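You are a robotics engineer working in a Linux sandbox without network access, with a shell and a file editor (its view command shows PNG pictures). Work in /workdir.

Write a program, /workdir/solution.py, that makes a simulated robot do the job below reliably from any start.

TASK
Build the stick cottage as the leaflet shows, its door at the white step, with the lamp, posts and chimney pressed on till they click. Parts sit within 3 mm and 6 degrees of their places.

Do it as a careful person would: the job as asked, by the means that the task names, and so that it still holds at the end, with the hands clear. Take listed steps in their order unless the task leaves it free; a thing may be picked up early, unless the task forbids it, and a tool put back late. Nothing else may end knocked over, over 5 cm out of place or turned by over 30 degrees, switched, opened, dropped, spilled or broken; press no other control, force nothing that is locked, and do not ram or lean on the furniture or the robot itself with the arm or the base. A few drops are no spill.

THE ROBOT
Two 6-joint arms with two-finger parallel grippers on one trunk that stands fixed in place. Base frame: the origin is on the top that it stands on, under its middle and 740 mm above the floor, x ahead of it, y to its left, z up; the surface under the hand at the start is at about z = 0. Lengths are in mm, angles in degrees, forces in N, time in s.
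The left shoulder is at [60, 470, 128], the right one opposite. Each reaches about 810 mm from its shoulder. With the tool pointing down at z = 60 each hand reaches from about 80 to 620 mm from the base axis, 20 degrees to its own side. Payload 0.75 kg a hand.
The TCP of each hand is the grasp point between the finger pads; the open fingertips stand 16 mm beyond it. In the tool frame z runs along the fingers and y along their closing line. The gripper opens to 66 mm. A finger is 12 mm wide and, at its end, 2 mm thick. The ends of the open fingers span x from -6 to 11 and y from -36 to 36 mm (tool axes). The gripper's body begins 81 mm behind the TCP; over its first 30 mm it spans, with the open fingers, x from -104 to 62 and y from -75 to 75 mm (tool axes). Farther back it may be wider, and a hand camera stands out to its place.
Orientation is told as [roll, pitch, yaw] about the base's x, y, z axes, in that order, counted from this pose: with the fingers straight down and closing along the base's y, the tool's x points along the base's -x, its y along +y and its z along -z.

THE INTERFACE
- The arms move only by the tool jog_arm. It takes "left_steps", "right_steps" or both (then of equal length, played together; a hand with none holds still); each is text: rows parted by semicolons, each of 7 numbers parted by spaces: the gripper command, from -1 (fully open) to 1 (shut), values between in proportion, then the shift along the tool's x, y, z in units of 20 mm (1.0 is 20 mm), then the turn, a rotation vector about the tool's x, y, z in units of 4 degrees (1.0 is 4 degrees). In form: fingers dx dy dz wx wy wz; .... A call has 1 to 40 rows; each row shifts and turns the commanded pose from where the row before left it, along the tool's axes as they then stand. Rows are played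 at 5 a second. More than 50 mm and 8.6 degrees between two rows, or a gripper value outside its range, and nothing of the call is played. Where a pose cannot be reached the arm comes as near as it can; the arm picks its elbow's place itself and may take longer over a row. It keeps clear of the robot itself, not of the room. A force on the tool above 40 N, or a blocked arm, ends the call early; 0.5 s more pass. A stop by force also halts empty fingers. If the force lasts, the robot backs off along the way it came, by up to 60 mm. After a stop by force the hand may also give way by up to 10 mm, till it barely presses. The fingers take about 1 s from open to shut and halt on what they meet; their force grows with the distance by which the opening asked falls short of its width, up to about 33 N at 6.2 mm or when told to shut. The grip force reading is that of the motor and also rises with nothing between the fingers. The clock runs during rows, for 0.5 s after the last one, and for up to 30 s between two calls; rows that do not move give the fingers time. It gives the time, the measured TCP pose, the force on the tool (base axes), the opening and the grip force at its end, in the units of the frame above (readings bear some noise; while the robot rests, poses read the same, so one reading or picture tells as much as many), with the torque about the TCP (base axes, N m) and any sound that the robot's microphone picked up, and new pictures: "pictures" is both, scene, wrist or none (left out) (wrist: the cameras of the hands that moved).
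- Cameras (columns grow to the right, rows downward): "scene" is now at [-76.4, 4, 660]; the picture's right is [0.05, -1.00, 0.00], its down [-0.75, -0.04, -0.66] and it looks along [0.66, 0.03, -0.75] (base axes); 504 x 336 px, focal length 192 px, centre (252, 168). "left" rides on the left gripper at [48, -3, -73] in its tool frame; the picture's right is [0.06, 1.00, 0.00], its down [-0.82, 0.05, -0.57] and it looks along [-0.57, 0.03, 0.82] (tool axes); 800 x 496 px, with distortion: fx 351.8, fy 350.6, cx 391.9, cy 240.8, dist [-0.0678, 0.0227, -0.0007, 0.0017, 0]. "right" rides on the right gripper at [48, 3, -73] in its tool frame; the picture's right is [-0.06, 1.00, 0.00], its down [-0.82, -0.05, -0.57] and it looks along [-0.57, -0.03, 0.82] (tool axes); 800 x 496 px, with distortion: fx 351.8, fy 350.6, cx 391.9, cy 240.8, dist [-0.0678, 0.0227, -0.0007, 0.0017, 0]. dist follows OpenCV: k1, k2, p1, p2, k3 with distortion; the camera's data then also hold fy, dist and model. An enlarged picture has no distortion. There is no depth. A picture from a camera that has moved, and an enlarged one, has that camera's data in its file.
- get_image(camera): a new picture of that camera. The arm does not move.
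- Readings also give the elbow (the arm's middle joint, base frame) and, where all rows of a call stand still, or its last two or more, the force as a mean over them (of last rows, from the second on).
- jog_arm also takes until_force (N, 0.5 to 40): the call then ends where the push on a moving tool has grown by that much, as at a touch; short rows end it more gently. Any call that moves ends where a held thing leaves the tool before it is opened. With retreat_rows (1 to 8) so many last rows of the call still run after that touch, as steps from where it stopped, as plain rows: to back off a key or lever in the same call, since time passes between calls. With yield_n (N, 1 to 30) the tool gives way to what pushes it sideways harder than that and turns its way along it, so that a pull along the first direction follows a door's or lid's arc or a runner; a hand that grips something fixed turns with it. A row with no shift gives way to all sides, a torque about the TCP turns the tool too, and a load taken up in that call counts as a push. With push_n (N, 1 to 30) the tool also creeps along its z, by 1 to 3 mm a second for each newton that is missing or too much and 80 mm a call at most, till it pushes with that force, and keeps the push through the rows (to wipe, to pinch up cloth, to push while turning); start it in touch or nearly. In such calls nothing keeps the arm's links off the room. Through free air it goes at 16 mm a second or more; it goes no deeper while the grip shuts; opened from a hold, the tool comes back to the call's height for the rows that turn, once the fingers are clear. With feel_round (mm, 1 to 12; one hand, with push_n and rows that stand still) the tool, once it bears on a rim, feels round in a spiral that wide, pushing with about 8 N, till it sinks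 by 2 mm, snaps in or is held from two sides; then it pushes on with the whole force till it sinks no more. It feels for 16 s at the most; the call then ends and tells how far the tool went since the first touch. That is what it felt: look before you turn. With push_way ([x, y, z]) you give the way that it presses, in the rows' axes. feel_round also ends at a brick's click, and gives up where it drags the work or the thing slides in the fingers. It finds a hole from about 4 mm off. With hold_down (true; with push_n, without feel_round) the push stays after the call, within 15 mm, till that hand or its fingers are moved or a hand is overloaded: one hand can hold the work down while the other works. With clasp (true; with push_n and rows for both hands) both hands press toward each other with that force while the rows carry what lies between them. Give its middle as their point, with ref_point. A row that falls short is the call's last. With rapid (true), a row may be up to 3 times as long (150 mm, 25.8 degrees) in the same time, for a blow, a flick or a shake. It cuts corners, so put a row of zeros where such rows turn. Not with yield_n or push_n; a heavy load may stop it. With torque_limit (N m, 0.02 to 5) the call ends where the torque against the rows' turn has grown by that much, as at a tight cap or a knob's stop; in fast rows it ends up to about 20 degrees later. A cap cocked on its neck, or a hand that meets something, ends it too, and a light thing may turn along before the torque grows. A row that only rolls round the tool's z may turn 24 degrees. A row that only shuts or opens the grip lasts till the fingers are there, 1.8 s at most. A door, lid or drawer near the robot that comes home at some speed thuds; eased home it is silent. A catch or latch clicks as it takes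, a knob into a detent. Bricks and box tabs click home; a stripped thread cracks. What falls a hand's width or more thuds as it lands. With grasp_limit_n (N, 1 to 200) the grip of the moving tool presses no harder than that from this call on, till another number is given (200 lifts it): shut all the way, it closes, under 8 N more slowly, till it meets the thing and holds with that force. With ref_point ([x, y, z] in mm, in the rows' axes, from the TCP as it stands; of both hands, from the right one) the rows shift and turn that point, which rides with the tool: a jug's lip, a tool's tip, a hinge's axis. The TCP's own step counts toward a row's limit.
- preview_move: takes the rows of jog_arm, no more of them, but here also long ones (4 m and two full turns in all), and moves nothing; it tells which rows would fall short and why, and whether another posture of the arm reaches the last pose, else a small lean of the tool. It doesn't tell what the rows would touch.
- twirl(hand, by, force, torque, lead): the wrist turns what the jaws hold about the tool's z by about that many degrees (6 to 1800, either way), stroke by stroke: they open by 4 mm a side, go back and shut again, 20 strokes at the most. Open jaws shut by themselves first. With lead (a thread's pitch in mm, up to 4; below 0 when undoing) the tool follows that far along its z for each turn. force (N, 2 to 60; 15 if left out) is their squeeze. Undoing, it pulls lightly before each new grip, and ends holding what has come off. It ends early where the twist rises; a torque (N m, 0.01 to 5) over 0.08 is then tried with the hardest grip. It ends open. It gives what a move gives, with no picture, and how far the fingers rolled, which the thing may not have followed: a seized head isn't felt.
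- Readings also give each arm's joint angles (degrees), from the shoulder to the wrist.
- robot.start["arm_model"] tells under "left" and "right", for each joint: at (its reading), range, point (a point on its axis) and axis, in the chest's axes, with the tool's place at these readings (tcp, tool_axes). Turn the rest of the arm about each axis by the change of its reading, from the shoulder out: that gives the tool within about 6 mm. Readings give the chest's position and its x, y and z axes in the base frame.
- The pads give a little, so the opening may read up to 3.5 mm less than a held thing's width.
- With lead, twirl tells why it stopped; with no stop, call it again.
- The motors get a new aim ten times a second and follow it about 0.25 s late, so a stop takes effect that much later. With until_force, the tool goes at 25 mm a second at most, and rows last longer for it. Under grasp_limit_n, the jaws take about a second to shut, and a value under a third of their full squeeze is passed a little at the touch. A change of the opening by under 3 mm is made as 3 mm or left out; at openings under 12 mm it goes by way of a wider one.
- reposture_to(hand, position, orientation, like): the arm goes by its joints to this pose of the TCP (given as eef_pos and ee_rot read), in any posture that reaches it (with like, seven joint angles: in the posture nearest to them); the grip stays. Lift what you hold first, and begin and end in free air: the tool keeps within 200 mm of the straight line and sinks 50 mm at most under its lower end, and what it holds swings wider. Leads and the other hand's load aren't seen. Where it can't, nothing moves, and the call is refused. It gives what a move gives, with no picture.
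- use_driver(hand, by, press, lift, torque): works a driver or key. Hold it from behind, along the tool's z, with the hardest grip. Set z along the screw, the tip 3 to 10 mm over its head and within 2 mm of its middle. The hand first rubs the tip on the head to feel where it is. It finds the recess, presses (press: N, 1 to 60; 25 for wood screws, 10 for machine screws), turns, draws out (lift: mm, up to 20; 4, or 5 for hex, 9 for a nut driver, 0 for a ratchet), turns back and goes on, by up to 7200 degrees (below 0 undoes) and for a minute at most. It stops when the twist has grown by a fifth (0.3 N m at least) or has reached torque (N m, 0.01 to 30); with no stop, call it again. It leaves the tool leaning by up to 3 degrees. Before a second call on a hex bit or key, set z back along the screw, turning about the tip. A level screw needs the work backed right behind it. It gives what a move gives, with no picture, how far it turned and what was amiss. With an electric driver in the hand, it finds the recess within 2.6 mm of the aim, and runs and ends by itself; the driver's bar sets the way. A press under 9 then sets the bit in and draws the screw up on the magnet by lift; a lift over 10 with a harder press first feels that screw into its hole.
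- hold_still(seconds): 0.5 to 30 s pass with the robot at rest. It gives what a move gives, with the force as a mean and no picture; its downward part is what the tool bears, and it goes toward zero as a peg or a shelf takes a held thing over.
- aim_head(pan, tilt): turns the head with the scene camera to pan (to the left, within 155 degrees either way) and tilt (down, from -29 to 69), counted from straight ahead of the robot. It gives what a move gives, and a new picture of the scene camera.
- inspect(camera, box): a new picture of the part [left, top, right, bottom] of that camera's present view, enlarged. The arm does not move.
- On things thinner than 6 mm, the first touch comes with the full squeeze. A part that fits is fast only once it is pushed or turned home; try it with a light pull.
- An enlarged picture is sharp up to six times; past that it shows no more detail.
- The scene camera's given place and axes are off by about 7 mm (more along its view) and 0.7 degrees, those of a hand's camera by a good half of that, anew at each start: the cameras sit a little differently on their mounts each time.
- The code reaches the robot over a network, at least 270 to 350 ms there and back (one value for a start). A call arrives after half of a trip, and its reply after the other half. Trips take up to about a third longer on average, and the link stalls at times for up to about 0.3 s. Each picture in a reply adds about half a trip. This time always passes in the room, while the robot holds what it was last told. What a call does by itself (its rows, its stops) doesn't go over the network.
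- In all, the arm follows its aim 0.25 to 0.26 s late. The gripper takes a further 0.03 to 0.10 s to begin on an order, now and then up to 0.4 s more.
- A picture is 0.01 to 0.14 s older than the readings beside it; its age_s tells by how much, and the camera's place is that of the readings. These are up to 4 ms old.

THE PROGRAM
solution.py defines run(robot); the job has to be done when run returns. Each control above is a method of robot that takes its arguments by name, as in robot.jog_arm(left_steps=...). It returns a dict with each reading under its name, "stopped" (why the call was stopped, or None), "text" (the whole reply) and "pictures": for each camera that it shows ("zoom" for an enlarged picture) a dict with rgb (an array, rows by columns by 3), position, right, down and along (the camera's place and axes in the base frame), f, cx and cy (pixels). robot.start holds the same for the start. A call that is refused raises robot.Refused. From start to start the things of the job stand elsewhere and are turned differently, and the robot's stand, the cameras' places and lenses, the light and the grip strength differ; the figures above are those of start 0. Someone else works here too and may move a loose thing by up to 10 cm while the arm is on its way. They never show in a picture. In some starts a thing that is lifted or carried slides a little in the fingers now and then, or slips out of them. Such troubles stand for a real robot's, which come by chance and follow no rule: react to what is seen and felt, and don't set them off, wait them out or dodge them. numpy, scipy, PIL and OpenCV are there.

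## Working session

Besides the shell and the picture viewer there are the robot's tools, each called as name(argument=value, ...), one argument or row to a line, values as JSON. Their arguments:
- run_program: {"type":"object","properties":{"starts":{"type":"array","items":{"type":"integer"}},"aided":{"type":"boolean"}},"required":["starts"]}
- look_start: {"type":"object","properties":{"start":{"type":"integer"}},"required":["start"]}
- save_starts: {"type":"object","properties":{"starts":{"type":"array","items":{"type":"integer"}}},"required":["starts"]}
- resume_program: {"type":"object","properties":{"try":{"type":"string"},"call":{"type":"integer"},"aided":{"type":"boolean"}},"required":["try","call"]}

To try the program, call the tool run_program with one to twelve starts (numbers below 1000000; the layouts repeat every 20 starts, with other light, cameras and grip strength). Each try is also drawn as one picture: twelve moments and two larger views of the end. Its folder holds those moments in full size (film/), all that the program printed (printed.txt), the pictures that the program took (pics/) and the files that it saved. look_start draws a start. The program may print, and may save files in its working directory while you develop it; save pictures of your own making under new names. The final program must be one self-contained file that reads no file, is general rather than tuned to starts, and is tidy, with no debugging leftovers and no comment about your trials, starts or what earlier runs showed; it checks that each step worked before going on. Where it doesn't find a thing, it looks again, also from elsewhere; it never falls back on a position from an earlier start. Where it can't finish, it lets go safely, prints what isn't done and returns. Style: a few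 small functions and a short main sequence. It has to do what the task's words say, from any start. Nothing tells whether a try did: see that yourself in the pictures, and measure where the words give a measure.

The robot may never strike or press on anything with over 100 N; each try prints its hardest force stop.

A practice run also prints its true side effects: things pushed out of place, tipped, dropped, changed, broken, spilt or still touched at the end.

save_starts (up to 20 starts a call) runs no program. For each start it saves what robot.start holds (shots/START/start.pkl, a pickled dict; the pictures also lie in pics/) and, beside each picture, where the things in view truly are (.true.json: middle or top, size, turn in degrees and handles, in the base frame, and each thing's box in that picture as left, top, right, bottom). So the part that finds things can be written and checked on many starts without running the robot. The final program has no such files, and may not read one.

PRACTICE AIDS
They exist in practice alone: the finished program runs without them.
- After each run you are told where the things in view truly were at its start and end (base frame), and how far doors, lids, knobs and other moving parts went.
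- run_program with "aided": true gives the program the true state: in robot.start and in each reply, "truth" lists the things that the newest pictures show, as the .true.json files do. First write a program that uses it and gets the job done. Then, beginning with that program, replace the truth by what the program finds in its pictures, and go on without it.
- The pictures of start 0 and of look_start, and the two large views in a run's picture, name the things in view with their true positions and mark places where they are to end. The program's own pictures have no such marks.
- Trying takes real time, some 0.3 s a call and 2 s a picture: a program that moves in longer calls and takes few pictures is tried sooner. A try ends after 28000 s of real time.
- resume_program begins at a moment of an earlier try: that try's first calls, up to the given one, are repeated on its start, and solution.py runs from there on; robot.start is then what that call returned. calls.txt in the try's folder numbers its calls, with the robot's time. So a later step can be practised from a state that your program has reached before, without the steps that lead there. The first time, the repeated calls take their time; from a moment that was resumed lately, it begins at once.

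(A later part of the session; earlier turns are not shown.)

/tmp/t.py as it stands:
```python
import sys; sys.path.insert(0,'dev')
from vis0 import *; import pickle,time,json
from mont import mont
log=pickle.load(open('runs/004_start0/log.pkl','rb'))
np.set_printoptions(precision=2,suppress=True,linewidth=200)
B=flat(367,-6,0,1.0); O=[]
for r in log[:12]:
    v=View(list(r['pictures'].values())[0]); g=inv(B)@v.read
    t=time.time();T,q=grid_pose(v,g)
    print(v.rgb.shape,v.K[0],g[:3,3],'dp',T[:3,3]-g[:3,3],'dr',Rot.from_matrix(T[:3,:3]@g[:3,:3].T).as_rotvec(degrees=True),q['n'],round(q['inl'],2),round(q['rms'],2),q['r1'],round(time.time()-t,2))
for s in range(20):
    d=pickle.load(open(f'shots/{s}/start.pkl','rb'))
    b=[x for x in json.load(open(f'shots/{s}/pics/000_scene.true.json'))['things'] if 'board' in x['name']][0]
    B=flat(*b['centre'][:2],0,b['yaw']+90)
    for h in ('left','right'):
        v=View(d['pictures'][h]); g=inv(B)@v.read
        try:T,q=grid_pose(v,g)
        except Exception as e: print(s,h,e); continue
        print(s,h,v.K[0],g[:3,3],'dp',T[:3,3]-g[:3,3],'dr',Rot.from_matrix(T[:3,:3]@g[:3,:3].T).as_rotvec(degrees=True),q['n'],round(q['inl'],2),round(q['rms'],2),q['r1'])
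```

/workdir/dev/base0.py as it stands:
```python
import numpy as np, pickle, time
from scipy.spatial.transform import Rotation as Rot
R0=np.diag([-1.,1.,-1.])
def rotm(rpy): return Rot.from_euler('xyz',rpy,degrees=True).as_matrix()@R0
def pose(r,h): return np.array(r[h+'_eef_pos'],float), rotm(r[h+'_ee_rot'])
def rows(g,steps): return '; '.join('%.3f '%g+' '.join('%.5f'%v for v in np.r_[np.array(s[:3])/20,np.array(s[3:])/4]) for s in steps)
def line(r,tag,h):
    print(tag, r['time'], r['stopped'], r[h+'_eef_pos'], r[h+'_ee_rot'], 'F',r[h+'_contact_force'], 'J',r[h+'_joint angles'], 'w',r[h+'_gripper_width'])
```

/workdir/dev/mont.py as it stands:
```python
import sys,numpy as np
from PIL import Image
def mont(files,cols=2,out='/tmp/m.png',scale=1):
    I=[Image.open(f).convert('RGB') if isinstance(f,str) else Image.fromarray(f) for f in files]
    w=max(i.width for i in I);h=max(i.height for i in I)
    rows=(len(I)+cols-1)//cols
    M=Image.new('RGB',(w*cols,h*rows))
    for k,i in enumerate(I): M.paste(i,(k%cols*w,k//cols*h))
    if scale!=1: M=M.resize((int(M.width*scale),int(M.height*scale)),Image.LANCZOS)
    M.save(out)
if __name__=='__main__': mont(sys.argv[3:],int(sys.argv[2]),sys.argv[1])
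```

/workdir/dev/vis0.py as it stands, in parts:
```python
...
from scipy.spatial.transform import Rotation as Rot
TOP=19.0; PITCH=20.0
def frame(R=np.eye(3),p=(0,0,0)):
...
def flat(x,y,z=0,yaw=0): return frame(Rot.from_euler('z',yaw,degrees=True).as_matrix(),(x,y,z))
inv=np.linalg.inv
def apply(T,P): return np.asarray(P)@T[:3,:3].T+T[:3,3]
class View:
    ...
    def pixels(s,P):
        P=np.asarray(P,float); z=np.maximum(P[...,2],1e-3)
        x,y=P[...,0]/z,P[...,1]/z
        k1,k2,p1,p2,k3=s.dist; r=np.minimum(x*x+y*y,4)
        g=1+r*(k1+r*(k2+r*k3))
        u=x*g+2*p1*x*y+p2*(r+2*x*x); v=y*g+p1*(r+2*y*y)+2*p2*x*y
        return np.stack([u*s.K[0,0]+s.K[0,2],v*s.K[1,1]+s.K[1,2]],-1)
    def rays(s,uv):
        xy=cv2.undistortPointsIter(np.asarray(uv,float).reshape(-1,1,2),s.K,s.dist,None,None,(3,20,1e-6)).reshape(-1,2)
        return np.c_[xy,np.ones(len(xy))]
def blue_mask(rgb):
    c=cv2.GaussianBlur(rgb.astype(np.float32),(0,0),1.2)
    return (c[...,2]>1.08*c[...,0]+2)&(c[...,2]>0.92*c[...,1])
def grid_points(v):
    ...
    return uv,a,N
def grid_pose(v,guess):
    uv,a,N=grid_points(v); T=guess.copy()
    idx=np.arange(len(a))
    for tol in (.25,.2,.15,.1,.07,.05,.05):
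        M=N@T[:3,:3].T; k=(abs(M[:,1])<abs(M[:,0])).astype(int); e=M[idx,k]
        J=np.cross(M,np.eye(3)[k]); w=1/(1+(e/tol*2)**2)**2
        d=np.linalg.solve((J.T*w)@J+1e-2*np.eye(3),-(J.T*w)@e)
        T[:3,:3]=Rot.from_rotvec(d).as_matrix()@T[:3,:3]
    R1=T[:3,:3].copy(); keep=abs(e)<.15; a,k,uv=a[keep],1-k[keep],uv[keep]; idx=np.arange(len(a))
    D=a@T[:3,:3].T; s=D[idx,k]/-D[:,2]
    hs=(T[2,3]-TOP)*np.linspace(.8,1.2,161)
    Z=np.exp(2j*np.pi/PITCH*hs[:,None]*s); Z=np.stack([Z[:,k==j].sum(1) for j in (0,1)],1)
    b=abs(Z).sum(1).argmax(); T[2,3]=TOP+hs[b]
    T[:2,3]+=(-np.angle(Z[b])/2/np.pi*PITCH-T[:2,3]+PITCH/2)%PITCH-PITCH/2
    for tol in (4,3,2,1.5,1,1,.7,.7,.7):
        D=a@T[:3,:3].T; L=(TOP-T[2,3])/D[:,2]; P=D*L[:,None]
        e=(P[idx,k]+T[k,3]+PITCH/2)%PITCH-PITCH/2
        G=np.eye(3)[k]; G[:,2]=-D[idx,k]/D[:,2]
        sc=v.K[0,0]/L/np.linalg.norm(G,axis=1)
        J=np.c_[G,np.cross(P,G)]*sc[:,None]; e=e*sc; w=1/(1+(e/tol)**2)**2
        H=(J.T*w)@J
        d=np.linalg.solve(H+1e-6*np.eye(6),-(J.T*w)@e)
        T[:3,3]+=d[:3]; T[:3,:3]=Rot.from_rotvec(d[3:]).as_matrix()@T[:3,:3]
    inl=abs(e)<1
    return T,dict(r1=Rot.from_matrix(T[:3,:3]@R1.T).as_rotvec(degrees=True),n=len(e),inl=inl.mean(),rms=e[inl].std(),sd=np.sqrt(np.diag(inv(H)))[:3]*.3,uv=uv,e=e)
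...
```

```bash
cd /workdir; python3 - <<'E'
s=open('dev/vis0.py').read()
a=s.index('def grid_pose'); b=s.index("    D=a@T[:3,:3].T; s=D[idx,k]")
s=s[:a]+'''def grid_pose(v,guess):
    uv,a,N=grid_points(v); T=guess.copy()
    M=N@T[:3,:3].T; k=(abs(M[:,1])<abs(M[:,0])).astype(int)
    px=np.round(uv).astype(int); lab=np.zeros(len(a),int)
    for j in (0,1):
        m=np.zeros(v.rgb.shape[:2],np.uint8); m[px[k==j,1],px[k==j,0]]=1
        lab[k==j]=2*cv2.connectedComponents(cv2.dilate(m,np.ones((2,2))))[1][px[k==j,1],px[k==j,0]]+j
    n=np.bincount(lab); C=np.zeros((len(n),3,3)); np.add.at(C,lab,a[:,:,None]*a[:,None,:])
    long=np.nonzero(n>=10)[0]; val,vec=np.linalg.eigh(C[long]); N=vec[:,:,0]; along=long%2
    w0=np.minimum(val[:,1],np.percentile(val[:,1],80))*(val[:,0]/n[long]<(0.6/v.K[0,0])**2); w0/=w0.mean()
    for tol in (.2,.15,.1,.07,.05,.03,.03,.02,.02):
        M=N@T[:3,:3].T; e=M[np.arange(len(M)),along]
        J=np.cross(M,np.eye(3)[along]); w=w0/(1+(e/tol)**2)**2
        d=np.linalg.solve((J.T*w)@J+1e-3*np.eye(3),-(J.T*w)@e)
        T[:3,:3]=Rot.from_rotvec(d).as_matrix()@T[:3,:3]
    R1=T[:3,:3].copy(); keep=np.isin(lab,long[abs(e)<.06]); a,k,uv=a[keep],1-k[keep],uv[keep]; idx=np.arange(len(a))
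'''+s[b:]
s=s.replace("np.linspace(.8,1.2,161)","np.linspace(.85,1.15,121)")
open('dev/vis0.py','w').write(s)
E
python3 /tmp/t.py | cut -c1-190 | sed 's/\[351.8   0.  391.9\]//'
```

```text
(496, 800, 3)  [-34.56  -3.3  173.5 ] dp [-2.44 -5.38  3.68] dr [ 0.4   0.63 -2.71] 3781 0.99 0.31 [-0.13 -0.23 -0.04] 0.23
(499, 800, 3) [675.    0.  385.3] [-34.56  -3.3  173.5 ] dp [-13.67  -7.63 -42.65] dr [30.39  8.86  4.81] 186 0.68 0.24 [ 6.99 -0.88 -1.2 ] 0.05
(496, 800, 3)  [-11.1  148.92 208.5 ] dp [-3.08 -5.99  3.67] dr [ 0.21  0.69 -2.55] 4314 1.0 0.27 [ 0.04 -0.14 -0.02] 0.1
(499, 800, 3) [675.    0.  385.3] [-11.1  148.92 208.6 ] dp [-2.8  -6.16  3.67] dr [ 0.24  0.81 -2.54] 4375 0.98 0.28 [ 0.04  0.27 -0.06] 0.1
(496, 800, 3)  [ -7.89 269.88 213.5 ] dp [-3.64 -6.4   3.65] dr [-0.02  0.72 -2.45] 3939 1.0 0.25 [ 0.12 -0.41 -0.02] 0.07
(499, 800, 3) [675.    0.  385.3] [ -7.99 269.98 213.5 ] dp [-3.69 -6.13  3.49] dr [-0.15  0.72 -2.45] 4827 1.0 0.3 [-0.22 -0.39 -0.05] 0.07
(496, 800, 3)  [  21.21 -194.2   215.1 ] dp [ -4.27 -12.72   9.94] dr [0.57 0.65 2.17] 2906 0.98 0.27 [ 0.58 -0.49  0.07] 0.05
(499, 800, 3) [675.    0.  385.3] [  21.22 -194.1   215.1 ] dp [-4.22  6.94 10.01] dr [0.61 0.68 2.18] 3957 0.98 0.29 [ 0.25 -0.24 -0.02] 0.06
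(496, 800, 3)  [-105.51 -188.99  185.  ] dp [ -4.63 -11.35  10.3 ] dr [0.36 0.71 1.94] 4779 0.99 0.29 [ 0.38 -0.15  0.08] 0.07
(499, 800, 3) [675.    0.  385.3] [-105.52 -189.09  185.  ] dp [-4.57  8.31 10.44] dr [0.44 0.78 1.96] 5633 0.97 0.35 [ 0.36 -0.13  0.07] 0.07
(496, 800, 3)  [ -69.79 -239.52  210.8 ] dp [-4.53  8.18  9.99] dr [0.57 0.66 2.03] 3934 0.99 0.28 [ 0.35 -0.48 -0.05] 0.06
(499, 800, 3) [675.    0.  385.3] [ -69.79 -239.42  210.9 ] dp [ -4.56 -12.21   9.93] dr [0.61 0.67 2.03] 5272 0.98 0.35 [ 0.76 -0.39  0.05] 0.07
0 left  [-69.82  91.23 330.9 ] dp [-2.8  -5.62  3.58] dr [ 0.4   0.59 -2.79] 4284 0.99 0.31 [ 1.19 -0.7   0.12]
0 right  [ -82.27 -238.2   332.6 ] dp [ -5.4  -12.07   9.96] dr [0.47 0.62 2.39] 3206 0.98 0.34 [ 1.66 -0.13  0.1 ]
1 left  [-24.3  45.2 302. ] dp [-2.41 -5.87  2.23] dr [-2.41  2.31 -1.57] 3705 0.98 0.37 [-0.51 -0.16 -0.  ]
1 right  [ -38.6 -191.   302.9] dp [-0.88  8.89  1.1 ] dr [-0.62 -1.82  3.78] 2763 1.0 0.31 [-0.03 -1.05  0.17]
2 left  [-17.23  49.91 301.7 ] dp [-5.07 11.05  7.26] dr [-1.91  0.09 -0.14] 4527 0.98 0.34 [-0.29 -0.47  0.03]
2 right  [ -27.99 -256.85  346.6 ] dp [-7.97 -8.37  0.68] dr [-0.16 -1.3   1.7 ] 2504 0.97 0.36 [ 1.72 -1.32  0.18]
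3 left  [-125.5   96.4  302. ] dp [ 1.35 10.93  3.69] dr [-1.28  1.99  1.61] 6048 0.99 0.28 [-0.22 -0.58 -0.01]
3 right  [-108.3 -270.   431.8] dp [ -3.21 -12.01   6.28] dr [1.05 0.42 0.3 ] 2839 0.98 0.36 [ 0.83 -1.25  0.27]
4 left  [-98.7  85.5 303.3] dp [ 1.44 -2.93  7.48] dr [-1.1   1.66 -2.8 ] 5763 0.99 0.25 [-0.75 -0.9  -0.1 ]
4 right  [-132.2 -144.   342.7] dp [-2.   -7.97 -4.38] dr [ 2.54 -0.16  1.78] 6170 1.0 0.28 [ 2.24 -1.35  0.06]
5 left  [ 36.7  70.1 301.5] dp [ 3.3   7.02 -2.08] dr [-0.15 -1.21 -2.9 ] 3712 0.99 0.26 [-0.52 -1.04 -0.05]
5 right  [  14.2 -240.5  304.5] dp [-4.33 -5.15 -1.71] dr [ 4.22 -0.03 -3.14] 3258 0.99 0.29 [ 0.54 -1.08 -0.01]
6 left  [-127.8   68.9  350.8] dp [ 2.06 -7.74 -1.61] dr [ 1.21 -1.11 -1.26] 5581 0.99 0.32 [ 0.02 -0.85  0.07]
6 right  [-117.8 -174.4  341.5] dp [ -0.26 -12.62   3.07] dr [0.86 1.   0.29] 4631 0.99 0.33 [ 1.7  -0.8   0.19]
7 left  [-31.1  34.3 353.6] dp [  3.9  -21.83   5.11] dr [-1.63  3.18  1.31] 3637 0.97 0.37 [ 1.57 -0.63  0.08]
7 right  [   9.  -176.   303.3] dp [2.93 3.41 6.92] dr [0.22 2.06 1.15] 3231 0.99 0.33 [ 0.24 -0.9   0.08]
8 left  [-23.1  20.9 302.2] dp [-2.69 -8.76  0.79] dr [-2.29  1.48  1.59] 4598 0.99 0.29 [ 0.31 -0.64  0.05]
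8 right  [  32.7 -214.9  304. ] dp [-11.16   2.25  -5.81] dr [-3.81  0.51  4.71] 2811 0.99 0.25 [-0.05 -1.27 -0.11]
9 left  [-61.6 102.9 329. ] dp [-13.6   -6.4    1.89] dr [-0.53  4.07  1.26] 5050 0.99 0.27 [ 0.35 -0.83 -0.1 ]
9 right  [ -28.3 -194.   302.6] dp [0.27 9.2  9.45] dr [0.12 2.23 0.86] 2892 0.99 0.33 [ 0.03 -0.65 -0.09]
10 left  [-12.4  62.1 301.7] dp [ -9.89 -11.78   1.55] dr [-1.65 -2.02  0.62] 5330 1.0 0.31 [ 0.31 -0.46  0.04]
10 right  [  -7.7 -200.5  304.1] dp [-12.12   4.18  -8.28] dr [-3.31 -0.96  5.69] 2570 1.0 0.23 [ 0.3  -1.03 -0.13]
11 left  [-85.7 103.1 301.6] dp [ -5.03 -10.52  11.28] dr [-0.35 -2.05  1.36] 3811 0.99 0.32 [ 0.55 -1.05 -0.14]
11 right  [-108.3 -211.   368. ] dp [ 1.52 -8.88 -2.04] dr [1.63 0.84 1.23] 4412 0.99 0.28 [ 2.25 -1.37  0.07]
12 left  [-95.83  90.99 303.6 ] dp [ 3.38 -1.98  4.35] dr [-0.17  1.93  2.64] 5532 0.99 0.27 [-0.11 -0.3   0.01]
12 right  [ -83.62 -172.37  302.  ] dp [-3.01  5.46  1.17] dr [-0.66  0.79  5.63] 4453 0.99 0.29 [-1.22 -0.63 -0.1 ]
13 left  [-99.4  80.  303.9] dp [-7.09 -3.24  0.11] dr [0.81 1.96 2.71] 5129 0.99 0.26 [-0.28 -0.43 -0.01]
13 right  [ -74.6 -179.8  302.3] dp [-1.24 10.14 -1.22] dr [-0.85 -1.55  1.22] 562 0.98 0.3 [-0.25 -0.78 -0.48]
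14 left  [-29.7  87.  337.5] dp [-0.51 12.86 -0.61] dr [-0.38  0.14  0.24] 4546 0.99 0.32 [-0.47 -0.82 -0.23]
14 right  [ -51.  -197.2  303.3] dp [-1.01 10.36  4.68] dr [5.7  2.61 2.3 ] 3358 0.99 0.32 [-0.64 -0.44  0.02]
15 left  [ 27.2  42.4 301.6] dp [ 2.48 -3.97  3.84] dr [ 0.81  1.54 -0.77] 5071 0.99 0.26 [-0.38 -0.37 -0.07]
15 right  [  88.8 -353.9  338.4] dp [  0.5  -11.59  -1.45] dr [-3.96 -1.64  2.82] 1433 1.0 0.22 [ 1.73 -0.69  0.15]
16 left  [-87.9  56.9 347. ] dp [ 4.26 10.29  0.59] dr [ 2.89 -1.06  2.49] 4012 0.99 0.31 [-0.75 -0.45 -0.  ]
16 right  [ -43.6 -180.   303.3] dp [  1.9  -10.03  -4.26] dr [-0.97  0.98 -0.58] 3819 0.99 0.32 [ 0.27 -0.51 -0.01]
17 left  [-32.7 100.4 302.8] dp [-1.33 -3.79  5.06] dr [-0.8   1.65 -0.04] 4545 0.97 0.32 [ 0.   -0.8  -0.03]
17 right  [ -66.5 -222.9  366.1] dp [-15.65 -12.73  -0.51] dr [1.21 0.79 2.2 ] 3077 0.98 0.33 [ 1.47 -1.02  0.1 ]
18 left  [-124.7   43.6  301.8] dp [-1.86  5.97 -2.02] dr [-1.86 -1.23 -1.09] 6189 0.99 0.3 [-0.38 -0.75  0.04]
18 right  [-109.2 -159.7  358.9] dp [ 2.29 -5.01  3.25] dr [-1.04  0.83 -2.79] 4551 0.99 0.33 [-0.34 -0.51  0.1 ]
19 left  [ 68.77  78.01 302.7 ] dp [-0.75  7.93  0.35] dr [0.35 0.13 0.71] 4595 0.99 0.25 [ 0.07 -0.71 -0.07]
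19 right  [  59.49 -173.26  302.8 ] dp [-0.23 -4.75 -3.61] dr [-2.12 -2.28  0.21] 3203 1.0 0.26 [-0.54 -1.03 -0.13]
```

```bash
cd /workdir; cat >> dev/vis0.py <<'E'
def corners(b): return np.array([[x,y,z] for x in b[0:2] for y in b[2:4] for z in b[4:6]],float)
def cbox(x,y,sx,sy,z0,z1): return (x-sx/2,x+sx/2,y-sy/2,y+sy/2,z0,z1)
POSTS=[(-45,125),(45,125),(-45,180),(45,180)]; WALLS=[(62,305),(-55,245),(62,-315),(-55,-315)]
FIX=[cbox(0,0,132,132,19,33)]+[cbox(*p,27,27,19,31) for p in POSTS]+[cbox(*p,15,92,19,27)[0:0]+cbox(*p,92,15,19,27) for p in WALLS]
FIX+=[cbox(*p,16,16,19,99) for p in POSTS]+[cbox(*p,81,4,19,89) for p in WALLS]+[cbox(45,-195,110,110,19,30),cbox(-90,-150,34,34,19,40),cbox(-90,-235,18,18,19,49)]
def hit(o,D,b):
    with np.errstate(divide='ignore',invalid='ignore'):
        t0=(np.array(b[0::2])-o)/D; t1=(np.array(b[1::2])-o)/D
    near=np.minimum(t0,t1).max(-1); far=np.maximum(t0,t1).min(-1)
    return np.where((near<far)&(far>0),near,np.inf)
def cell(v,T,n=2):
    H,W=v.rgb.shape[:2]; y,x=np.mgrid[4:H:10,4:W:10].reshape(2,-1)
    c=v.rgb[y,x].astype(float); use=~((c.max(1)<110)&(np.ptp(c,axis=1)<.35*c.max(1))&~blue_mask(v.rgb)[y,x])
    blue=blue_mask(v.rgb)[y,x][use]; D=v.rays(np.c_[x,y][use])@T[:3,:3].T; out=[]
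    for i in range(-n,n+1):
        for j in range(-n,n+1):
            o=T[:3,3]+[i*20,j*20,0]; P=o+D*((TOP-o[2])/D[:,2])[:,None]
            pred=(abs(P[:,0])<150)&(abs(P[:,1])<370)&(D[:,2]<0)
            for b in FIX: pred&=np.isinf(hit(o,D,b))
            out.append(((pred!=blue).sum(),i,j))
    out.sort(); T=T.copy(); T[:2,3]+=np.array(out[0][1:])*20
    return T,out[:2]
E
cat dev/base0.py dev/vis0.py > solution.py; cat >> solution.py <<'E'
def run(robot):
    log=[]; B=flat(367,-6,0,1.0)
    def shot(h,p,o,targets):
        try: r=robot.reposture_to(hand=h,position=[float(x) for x in apply(B,p)],orientation=o)
        except robot.Refused as e: print('refused',p,o,e); return
        robot.hold_still(seconds=1.0)
        r=robot.get_image(camera=h); v=View(r['pictures'][h]); g=inv(B)@v.read
        T,q=grid_pose(v,g); T,sc=cell(v,T); print(h,p,o,T[:3,3]-g[:3,3],q['inl'],sc)
        log.append(dict(name='wide',h=h,T=T,pic=r['pictures'][h],r={k:r[k] for k in r if k not in('pictures',)}))
        for name,P,z in targets:
            c=v.pixels(apply(inv(T),P)); w,hh=400/z,248/z
            c=np.clip(c,[w,hh],[800-w,496-hh])
            r=robot.inspect(camera=h,box=[float(x) for x in (c[0]-w,c[1]-hh,c[0]+w,c[1]+hh)])
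            log.append(dict(name=name,h=h,T=T,pic=r['pictures']['zoom']))
    robot.reposture_to(hand='right',position=[300,-400,260],orientation=[0,0,0])
    shot('left',[0,30,110],[0,0,0],[('sockNL',[-44,44,31],5),('ring',[0,0,35],3)])
    shot('left',[-60,30,110],[0,0,0],[('sockNL',[-44,44,31],5),('sockNR',[-44,-44,31],5),('step',[-55,0,35],4)])
    shot('left',[60,44,100],[0,0,0],[('sockFL',[44,44,31],5),('ring',[0,0,35],3)])
    shot('left',[60,60,100],[0,0,-45],[('sockFL',[44,44,31],5)])
    shot('left',[60,60,190],[0,0,0],[('plot',[0,0,31],2.5)])
    shot('left',[55,125,150],[0,0,0],[('ptop',[45,125,99],5),('pfoot',[45,125,31],5)])
    shot('left',[0,150,150],[0,0,0],[('ptop',[-45,125,99],5),('ptop',[45,125,99],5),('pfoot',[-45,125,31],5)])
    shot('left',[-10,200,150],[0,0,-60],[('ptop',[-45,180,99],4),('wall',[-55,245,60],2)])
    shot('left',[30,300,150],[0,0,0],[('wallend',[22,305,85],4),('wallfoot',[20,305,27],4)])
    robot.reposture_to(hand='left',position=[300,400,260],orientation=[0,0,0])
    shot('right',[-70,-235,110],[0,0,0],[('chim',[-90,-235,45],4)])
    shot('right',[-120,-190,100],[0,0,0],[('chim',[-90,-235,35],4),('lamp',[-90,-150,32],3)])
    shot('right',[-70,-150,110],[0,0,0],[('lamp',[-90,-150,32],3)])
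    shot('right',[60,-225,130],[0,0,0],[('peg',[45,-230,75],5),('roof',[45,-195,50],1.5)])
    shot('right',[0,-200,130],[0,0,0],[('peg',[45,-230,75],5),('roof',[45,-195,50],1.5)])
    shot('right',[45,-200,140],[0,0,90],[('peg',[45,-230,75],4),('roof',[45,-195,50],1.5)])
    shot('right',[45,-90,140],[0,0,-90],[('roof',[45,-150,40],2)])
    shot('right',[45,-60,120],[25,0,-90],[('roof',[45,-150,40],2)])
    pickle.dump(log,open('log.pkl','wb'))
E
cat > /tmp/t2.py <<'E'
import sys; sys.path.insert(0,'dev')
from vis0 import *; import pickle,time,json
np.set_printoptions(precision=1,suppress=True,linewidth=200)
for s in range(20):
    d=pickle.load(open(f'shots/{s}/start.pkl','rb'))
    b=[x for x in json.load(open(f'shots/{s}/pics/000_scene.true.json'))['things'] if 'board' in x['name']][0]
    B=flat(*b['centre'][:2],0,b['yaw']+90)
    for h in ('left','right'):
        v=View(d['pictures'][h]); g=inv(B)@v.read
        T,q=grid_pose(v,g); t=time.time(); T,sc=cell(v,T)
        print(s,h,'dp',T[:3,3]-g[:3,3],[int(x[0]) for x in sc],round(time.time()-t,2),end=' | ')
    print()
E
python3 /tmp/t2.py
```

```text
0 left dp [-2.8 -5.6  3.6] [215, 215] 0.24 | 0 right dp [ -5.4 -12.1  10. ] [169, 185] 0.2 | 
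1 left dp [-2.4 14.1  2.2] [179, 202] 0.22 | 1 right dp [ -0.9 -11.1   1.1] [262, 263] 0.3 | 
2 left dp [-5.1 11.1  7.3] [132, 166] 0.26 | 2 right dp [-8.  -8.4  0.7] [125, 142] 0.23 | 
3 left dp [ 1.4 10.9  3.7] [296, 315] 0.23 | 3 right dp [ -3.2 -12.    6.3] [127, 132] 0.32 | 
4 left dp [ 1.4 -2.9  7.5] [272, 281] 0.27 | 4 right dp [-2.  12.  -4.4] [203, 206] 0.22 | 
5 left dp [ 3.3  7.  -2.1] [39, 51] 0.36 | 5 right dp [-4.3 -5.2 -1.7] [115, 129] 0.3 | 
6 left dp [ 2.1 12.3 -1.6] [206, 219] 0.33 | 6 right dp [ -0.3 -12.6   3.1] [155, 160] 0.28 | 
7 left dp [ 3.9 18.2  5.1] [154, 173] 0.22 | 7 right dp [2.9 3.4 6.9] [119, 132] 0.3 | 
8 left dp [-2.7 11.2  0.8] [186, 221] 0.23 | 8 right dp [  8.8 -17.7  -5.8] [101, 109] 0.24 | 
9 left dp [ 6.4 13.6  1.9] [177, 181] 0.21 | 9 right dp [0.3 9.2 9.4] [155, 166] 0.19 | 
10 left dp [-9.9  8.2  1.5] [122, 130] 0.23 | 10 right dp [  7.9 -15.8  -8.3] [175, 191] 0.23 | 
11 left dp [ -5.  -10.5  11.3] [280, 280] 0.23 | 11 right dp [ 1.5 -8.9 -2. ] [149, 160] 0.22 | 
12 left dp [ 3.4 18.   4.4] [217, 230] 0.21 | 12 right dp [-3.   5.5  1.2] [232, 252] 0.21 | 
13 left dp [12.9 16.8  0.1] [254, 271] 0.22 | 13 right dp [-1.2 -9.9 -1.2] [352, 368] 0.26 | 
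14 left dp [-0.5 12.9 -0.6] [135, 139] 0.23 | 14 right dp [-1.  -9.6  4.7] [273, 292] 0.23 | 
15 left dp [ 2.5 16.   3.8] [64, 91] 0.2 | 15 right dp [  0.5 -11.6  -1.4] [30, 37] 0.22 | 
16 left dp [ 4.3 10.3  0.6] [167, 183] 0.23 | 16 right dp [  1.9 -10.   -4.3] [174, 179] 0.22 | 
17 left dp [-1.3 -3.8  5.1] [184, 191] 0.22 | 17 right dp [  4.4 -12.7  -0.5] [144, 148] 0.21 | 
18 left dp [-1.9  6.  -2. ] [299, 306] 0.22 | 18 right dp [ 2.3 15.   3.2] [178, 189] 0.22 | 
19 left dp [-0.7  7.9  0.3] [20, 33] 0.23 | 19 right dp [-0.2 15.2 -3.6] [37, 40] 0.23 | 
```

run_program(
  starts=[0],
  aided=true,
)

```text
start 0: the program ran to its end; ended at 85 s after 80 calls; force stops 0; side effects: none; picture: runs/005_start0/film.png
truly, at the start (base frame, mm): cottage plot middle [367.0, -6.0, 29.0], turned -89.0 degrees; plain wall middle [422.0, 300.0, 54.0], turned 1.0 degrees; window wall middle [306.0, 238.0, 54.0], turned 1.0 degrees; window wall middle [435.0, -320.0, 54.0], turned 1.0 degrees; door wall middle [318.0, -322.0, 54.0], turned 1.0 degrees; cottage roof middle [416.0, -200.0, 50.0], turned -89.0 degrees; battery puck lamp middle [280.0, -158.0, 32.0], turned -89.0 degrees; grooved post middle [319.0, 118.0, 59.0], turned -89.0 degrees; grooved post middle [409.0, 120.0, 59.0], turned -89.0 degrees; grooved post middle [318.0, 173.0, 59.0], turned -89.0 degrees; grooved post middle [408.0, 175.0, 59.0], turned -89.0 degrees; chimney stack middle [282.0, -243.0, 34.0], turned -89.0 degrees; blue craft board middle [367.0, -6.0, 16.0], turned -89.0 degrees; stick cottage leaflet middle [647.0, -46.0, 133.0], turned -90.0 degrees
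truly, at the end (base frame, mm): cottage plot middle [367.0, -6.0, 29.0], turned -89.0 degrees; plain wall middle [422.0, 300.0, 54.0], turned 1.0 degrees; window wall middle [306.0, 238.0, 54.0], turned 1.0 degrees; window wall middle [435.0, -320.0, 54.0], turned 1.0 degrees; door wall middle [318.0, -322.0, 54.0], turned 1.0 degrees; cottage roof middle [416.0, -200.0, 50.0], turned -89.0 degrees; battery puck lamp middle [280.0, -158.0, 32.0], turned -89.0 degrees; grooved post middle [319.0, 118.0, 59.0], turned -89.0 degrees; grooved post middle [409.0, 120.0, 59.0], turned -89.0 degrees; grooved post middle [318.0, 173.0, 59.0], turned -89.0 degrees; grooved post middle [408.0, 175.0, 59.0], turned -89.0 degrees; chimney stack middle [282.0, -243.0, 34.0], turned -89.0 degrees; blue craft board middle [367.0, -6.0, 16.0], turned -89.0 degrees; stick cottage leaflet middle [647.0, -46.0, 133.0], turned -90.0 degrees
left [0, 30, 110] [0, 0, 0] [-2.50336936 14.44550322  3.53941042] 0.997568093385214 [(np.int64(342), 0, 1), (np.int64(394), 0, 0)]
left [-60, 30, 110] [0, 0, 0] [-2.3040505  -5.37564219  3.41895911] 0.9973436861463016 [(np.int64(496), 0, 0), (np.int64(554), 0, 1)]
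left [60, 44, 100] [0, 0, 0] [-2.08419506 -5.86304396  3.84220989] 0.9954971857410881 [(np.int64(460), 0, 0), (np.int64(478), 0, 1)]
left [60, 60, 100] [0, 0, -45] [-0.13704275 -1.95084504  3.60934508] 0.9991440798858773 [(np.int64(371), 0, 0), (np.int64(394), 0, 1)]
refused [60, 60, 190] [0, 0, 0] it found no way there; nothing moved
left [55, 125, 150] [0, 0, 0] [-2.96974981 -5.83367615  3.57371173] 0.9962197020235712 [(np.int64(277), 0, 0), (np.int64(282), 0, 1)]
left [0, 150, 150] [0, 0, 0] [-3.26440775 -5.9011563   3.68071037] 0.9943449575871819 [(np.int64(507), 0, 0), (np.int64(511), 0, 1)]
left [-10, 200, 150] [0, 0, -60] [ 0.50882116 -1.12043714  3.35164222] 0.9938662066321641 [(np.int64(421), 0, 0), (np.int64(431), 0, 1)]
left [30, 300, 150] [0, 0, 0] [-3.45411162 13.44825857  3.43884528] 0.9997395154988278 [(np.int64(203), 0, 1), (np.int64(219), 0, 0)]
right [-70, -235, 110] [0, 0, 0] [-4.88579391  8.64835583 10.1542299 ] 0.9758812615955473 [(np.int64(374), 0, 1), (np.int64(392), 0, 0)]
right [-120, -190, 100] [0, 0, 0] [-4.73099441  9.1801254  10.09177683] 0.9918414918414918 [(np.int64(303), 0, 1), (np.int64(310), 0, 0)]
right [-70, -150, 110] [0, 0, 0] [-4.22910279  8.44809799 10.29961873] 0.9930341811112912 [(np.int64(318), 0, 0), (np.int64(340), 0, -1)]
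right [60, -225, 130] [0, 0, 0] [ -4.48771246 -12.45896857   9.70432775] 0.9775910364145658 [(np.int64(248), 0, 0), (np.int64(275), 0, 1)]
right [0, -200, 130] [0, 0, 0] [ -4.40121281 -12.32638961  10.35431193] 0.9744231303864331 [(np.int64(391), 0, -1), (np.int64(404), 0, 0)]
right [45, -200, 140] [0, 0, 90] [0.2204602  4.96247636 8.54753176] 0.9937273823884197 [(np.int64(332), 0, 0), (np.int64(349), 0, -1)]
right [45, -90, 140] [0, 0, -90] [-1.36149647 11.94551663  9.92806863] 0.988544474393531 [(np.int64(201), 0, 1), (np.int64(256), 0, 0)]
right [45, -60, 120] [25, 0, -90] [-4.19519311 12.20881426  7.56085292] 0.9909697683549273 [(np.int64(389), 0, 1), (np.int64(427), 0, 0)]
```

```bash
cd /workdir; python3 - <<'E'
s=open('dev/vis0.py').read()
s=s.replace("T[:2,3]+=(-np.angle(Z[b])/2/np.pi*PITCH-T[:2,3]+PITCH/2)","T[:2,3]+=(PHASE-np.angle(Z[b])/2/np.pi*PITCH-T[:2,3]+PITCH/2)")
s=s.replace("e=(P[idx,k]+T[k,3]+PITCH/2)","e=(P[idx,k]+T[k,3]-PHASE[k]+PITCH/2)").replace("PITCH=20.0","PITCH=20.0; PHASE=np.array([0.,10.])")
open('dev/vis0.py','w').write(s)
E
python3 /tmp/t2.py | head -8
cat > /tmp/t3.py <<'E'
import sys; sys.path.insert(0,'dev')
from vis0 import *; import pickle
from mont import mont
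np.set_printoptions(precision=1,suppress=True,linewidth=200)
log=pickle.load(open('runs/005_start0/log.pkl','rb')); B=flat(367,-6,0,1.0)
for i,e in enumerate(log):
    if e['name']=='wide':
        v=View(e['pic']); g=inv(B)@v.read; T,q=grid_pose(v,g); T,sc=cell(v,T); print(i,T[:3,3],T[:3,3]-g[:3,3],[int(x[0]) for x in sc])
    else: print('   ',i,e['name'],e['pic']['f'])
    e['T']=T
pickle.dump(log,open('/tmp/geo.pkl','wb'))
mont([log[i]['pic']['rgb'] for i in (1,4,5,6,8,11)],2,'/tmp/a.png')
E
python3 /tmp/t3.py
```

```text
0 left dp [-2.8  4.4  3.6] [86, 355] 0.29 | 0 right dp [-5.4 -2.1 10. ] [66, 272] 0.21 | 
1 left dp [-2.4  4.1  2.2] [79, 313] 0.22 | 1 right dp [-0.9 -1.1  1.1] [160, 307] 0.23 | 
2 left dp [-5.1  1.1  7.3] [46, 246] 0.21 | 2 right dp [-8.   1.6  0.7] [62, 204] 0.23 | 
3 left dp [1.4 0.9 3.7] [164, 435] 0.22 | 3 right dp [-3.2 -2.   6.3] [44, 209] 0.23 | 
4 left dp [1.4 7.1 7.5] [124, 435] 0.22 | 4 right dp [-2.   2.  -4.4] [115, 307] 0.22 | 
5 left dp [ 3.3 -3.  -2.1] [12, 91] 0.23 | 5 right dp [-4.3  4.8 -1.7] [38, 210] 0.22 | 
6 left dp [ 2.1  2.3 -1.6] [94, 338] 0.21 | 6 right dp [-0.3 -2.6  3.1] [49, 263] 0.2 | 
7 left dp [3.9 8.2 5.1] [52, 269] 0.22 | 7 right dp [ 2.9 -6.6  6.9] [44, 218] 0.2 | 
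0 [-48.   32.6 180.8] [-2.5  4.4  3.5] [226, 521]
    1 sockNL 1661.8
    2 ring 1011.7
3 [-108.9   30.4  168.8] [-2.3  4.6  3.4] [403, 606]
    4 sockNL 1741.7
    5 sockNR 1669.3
    6 step 1376.6
7 [ 10.2  45.8 166.9] [-2.1  4.1  3.8] [307, 622]
    8 sockFL 1714.4
    9 ring 987.2
10 [ 24.2  96.7 156.7] [-0.1  8.   3.6] [263, 509]
    11 sockFL 1727.7
12 [  5.6 122.7 209.5] [-3.   4.2  3.6] [142, 429]
    13 ptop 1733.7
    14 pfoot 1708.5
15 [-47.4 150.4 213.6] [-3.3  4.1  3.7] [270, 581]
    16 ptop 1638.6
    17 ptop 1737.0
    18 pfoot 1646.7
19 [-34.3 245.9 216.6] [0.5 8.9 3.4] [266, 550]
    20 ptop 1361.4
    21 wall 673.8
22 [-19.9 299.4 217.9] [-3.5  3.4  3.4] [84, 302]
    23 wallend 1375.5
    24 wallfoot 1357.8
25 [-121.3 -233.2  191.4] [-4.9 -1.4 10.2] [236, 514]
    26 chim 1352.3
27 [-171.3 -187.8  181.5] [-4.7 -0.8 10.1] [222, 414]
    28 chim 1365.0
    29 lamp 1034.6
30 [-124.7 -148.8  186.7] [-4.2 -1.6 10.3] [232, 462]
    31 lamp 1014.7
32 [   6.2 -224.7  205.6] [-4.5 -2.5  9.7] [180, 362]
    33 peg 1723.2
    34 roof 504.8
35 [ -50.1 -197.1  202.9] [-4.4 -2.3 10.4] [302, 504]
    36 peg 1741.7
    37 roof 506.0
38 [  39.4 -252.4  214.4] [ 0.2 -5.   8.5] [252, 430]
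    39 peg 1329.8
    40 roof 502.6
41 [ 48.2 -42.  212.2] [-1.4  1.9  9.9] [155, 310]
    42 roof 684.6
43 [ 14.   -8.5 175.5] [-4.2  2.2  7.6] [315, 450]
    44 roof 677.0
```

View /tmp/a.png

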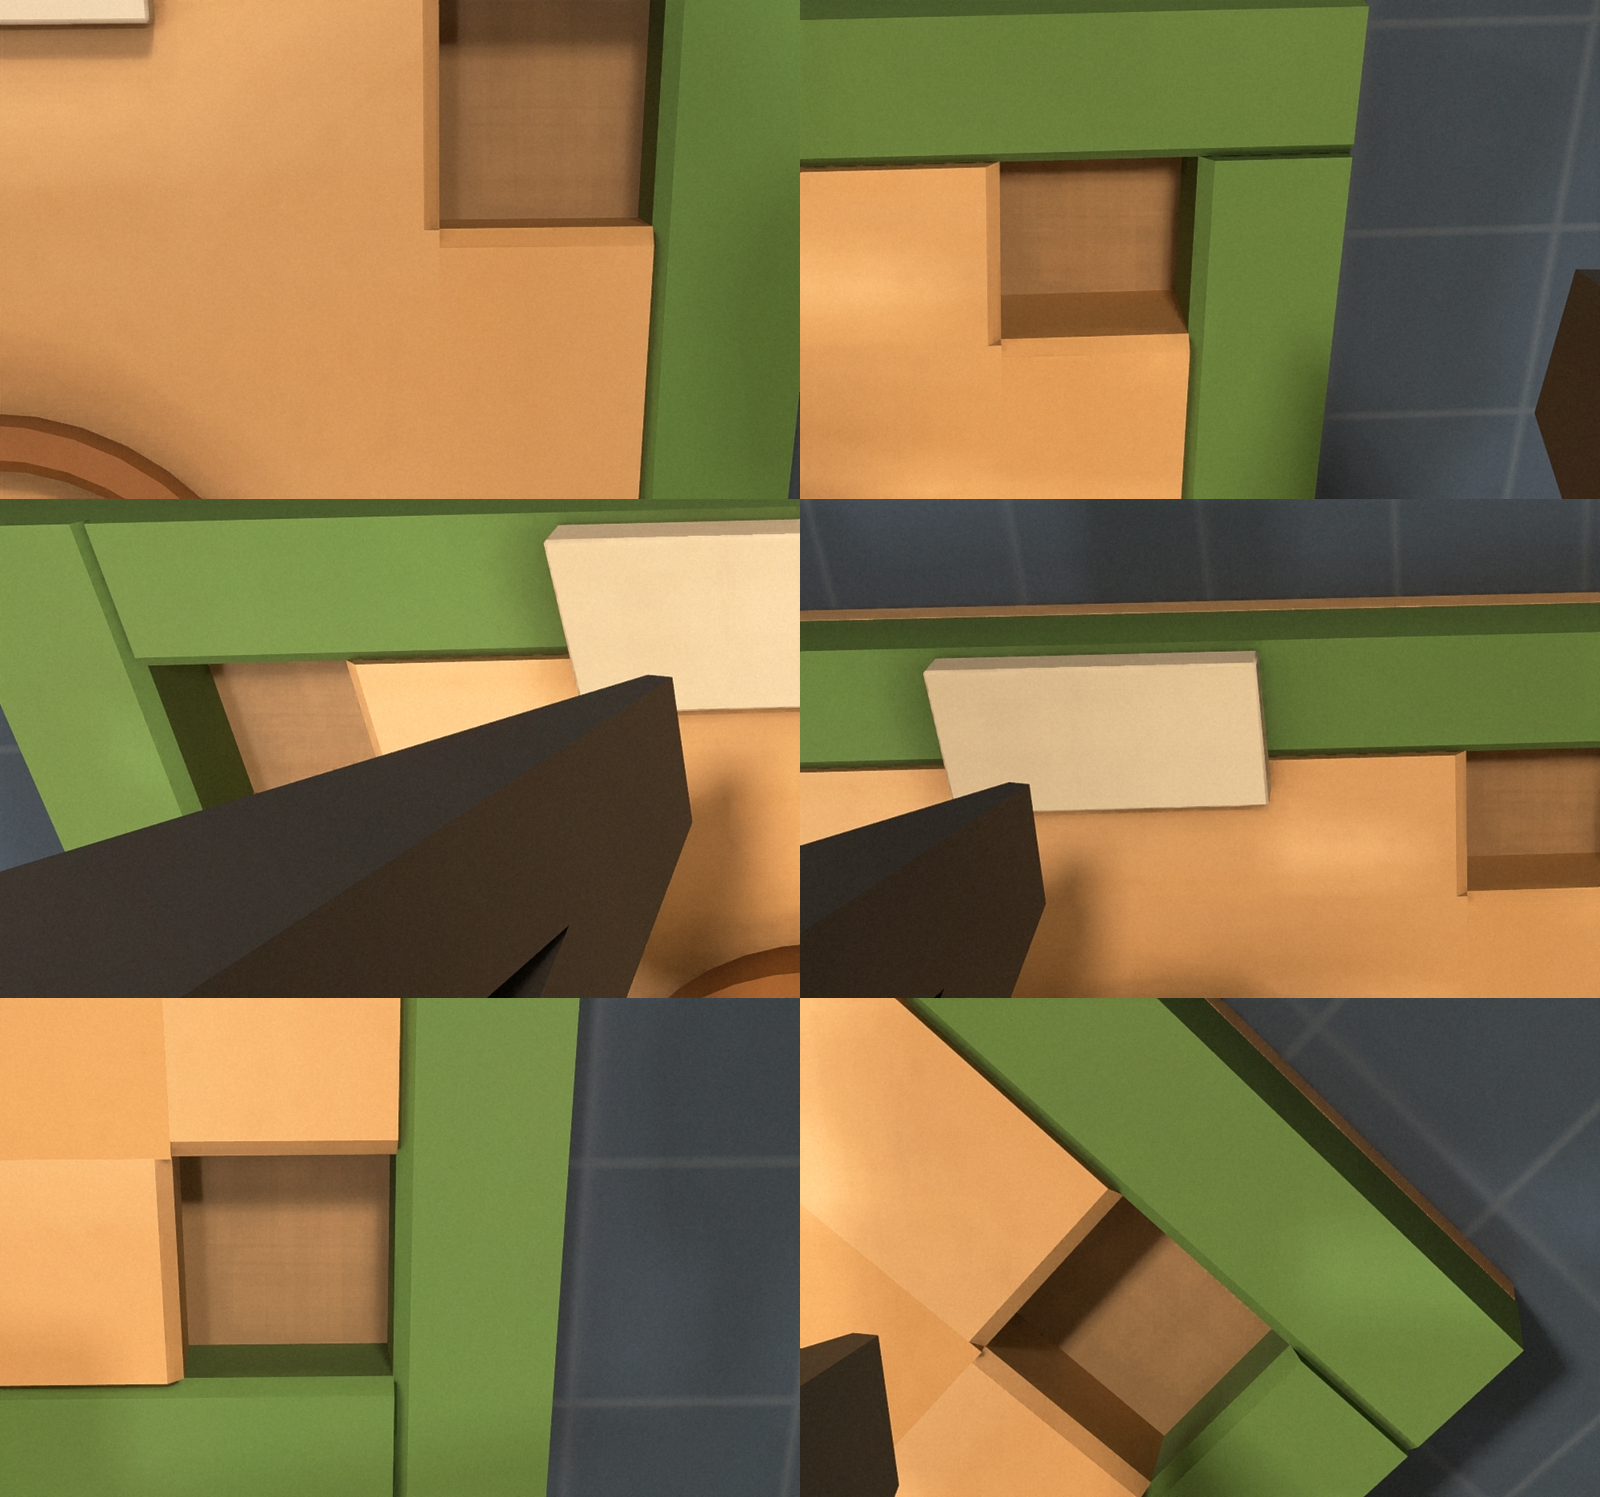

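```bash
cd /workdir; cat > dev/geo.py <<'E'
import sys; sys.path.insert(0,'/workdir/dev')
from vis0 import *; import pickle
from mont import mont
np.set_printoptions(precision=2,suppress=True,linewidth=200)
log=pickle.load(open('/tmp/geo.pkl','rb'))
def ray(i,u,v):
    T=log[i]['T']; d=T[:3,:3]@View(log[i]['pic']).rays([[u,v]])[0]; return T[:3,3],d/np.linalg.norm(d)
def tri(name,*obs):
    A=0;b=0
    for o in obs:
        p,d=ray(*o); M=np.eye(3)-np.outer(d,d); A=A+M; b=b+M@p
    X=np.linalg.solve(A,b); print(name,X,'err',[round(float(np.linalg.norm(np.cross(X-ray(*o)[0],ray(*o)[1]))),2) for o in obs]); return X
def at(name,i,z,*pts):
    for u,v in pts:
        p,d=ray(i,u,v); print(name,(u,v),p+d*(z-p[2])/d[2])
E
cat > /tmp/t4.py <<'E'
from geo import *
tri('NL chamfer bottom inner',(1,440,230),(4,202,335))
tri('NL chamfer bottom outer',(1,653,226),(4,388,334))
tri('NL chamfer top',(1,440,247),(4,202,346))
tri('NL floor',(1,640,218),(4,373,290))
tri('FL chamfer bottom',(8,183,381),(11,361,438))
tri('FL floor',(8,188,347),(11,362,438))
at('NL',4,32,(202,335),(388,334),(200,162),(398,158))
at('FL',8,32,(173,158),(398,156),(183,381),(394,379))
at('green',4,33,(568,7),(551,157),(414,158))
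at('green',11,33,(723,352))
at('step',6,38,(124,173),(457,165),(467,305))
mont([log[i]['pic']['rgb'] for i in (13,14,16,17,18,20,23,24)],2,'/tmp/a.png')
mont([log[i]['pic']['rgb'] for i in (26,28,29,31,33,36,39,44)],2,'/tmp/b.png')
E
PYTHONPATH=dev python3 /tmp/t4.py
```

```text
Traceback (most recent call last):
  File "/tmp/t4.py", line 1, in <module>
    from geo import *
  File "/workdir/dev/geo.py", line 2, in <module>
    from vis0 import *; import pickle
    ^^^^^^^^^^^^^^^^^^
  File "/workdir/dev/vis0.py", line 1, in <module>
    import numpy as np, cv2
ModuleNotFoundError: No module named 'cv2'
```

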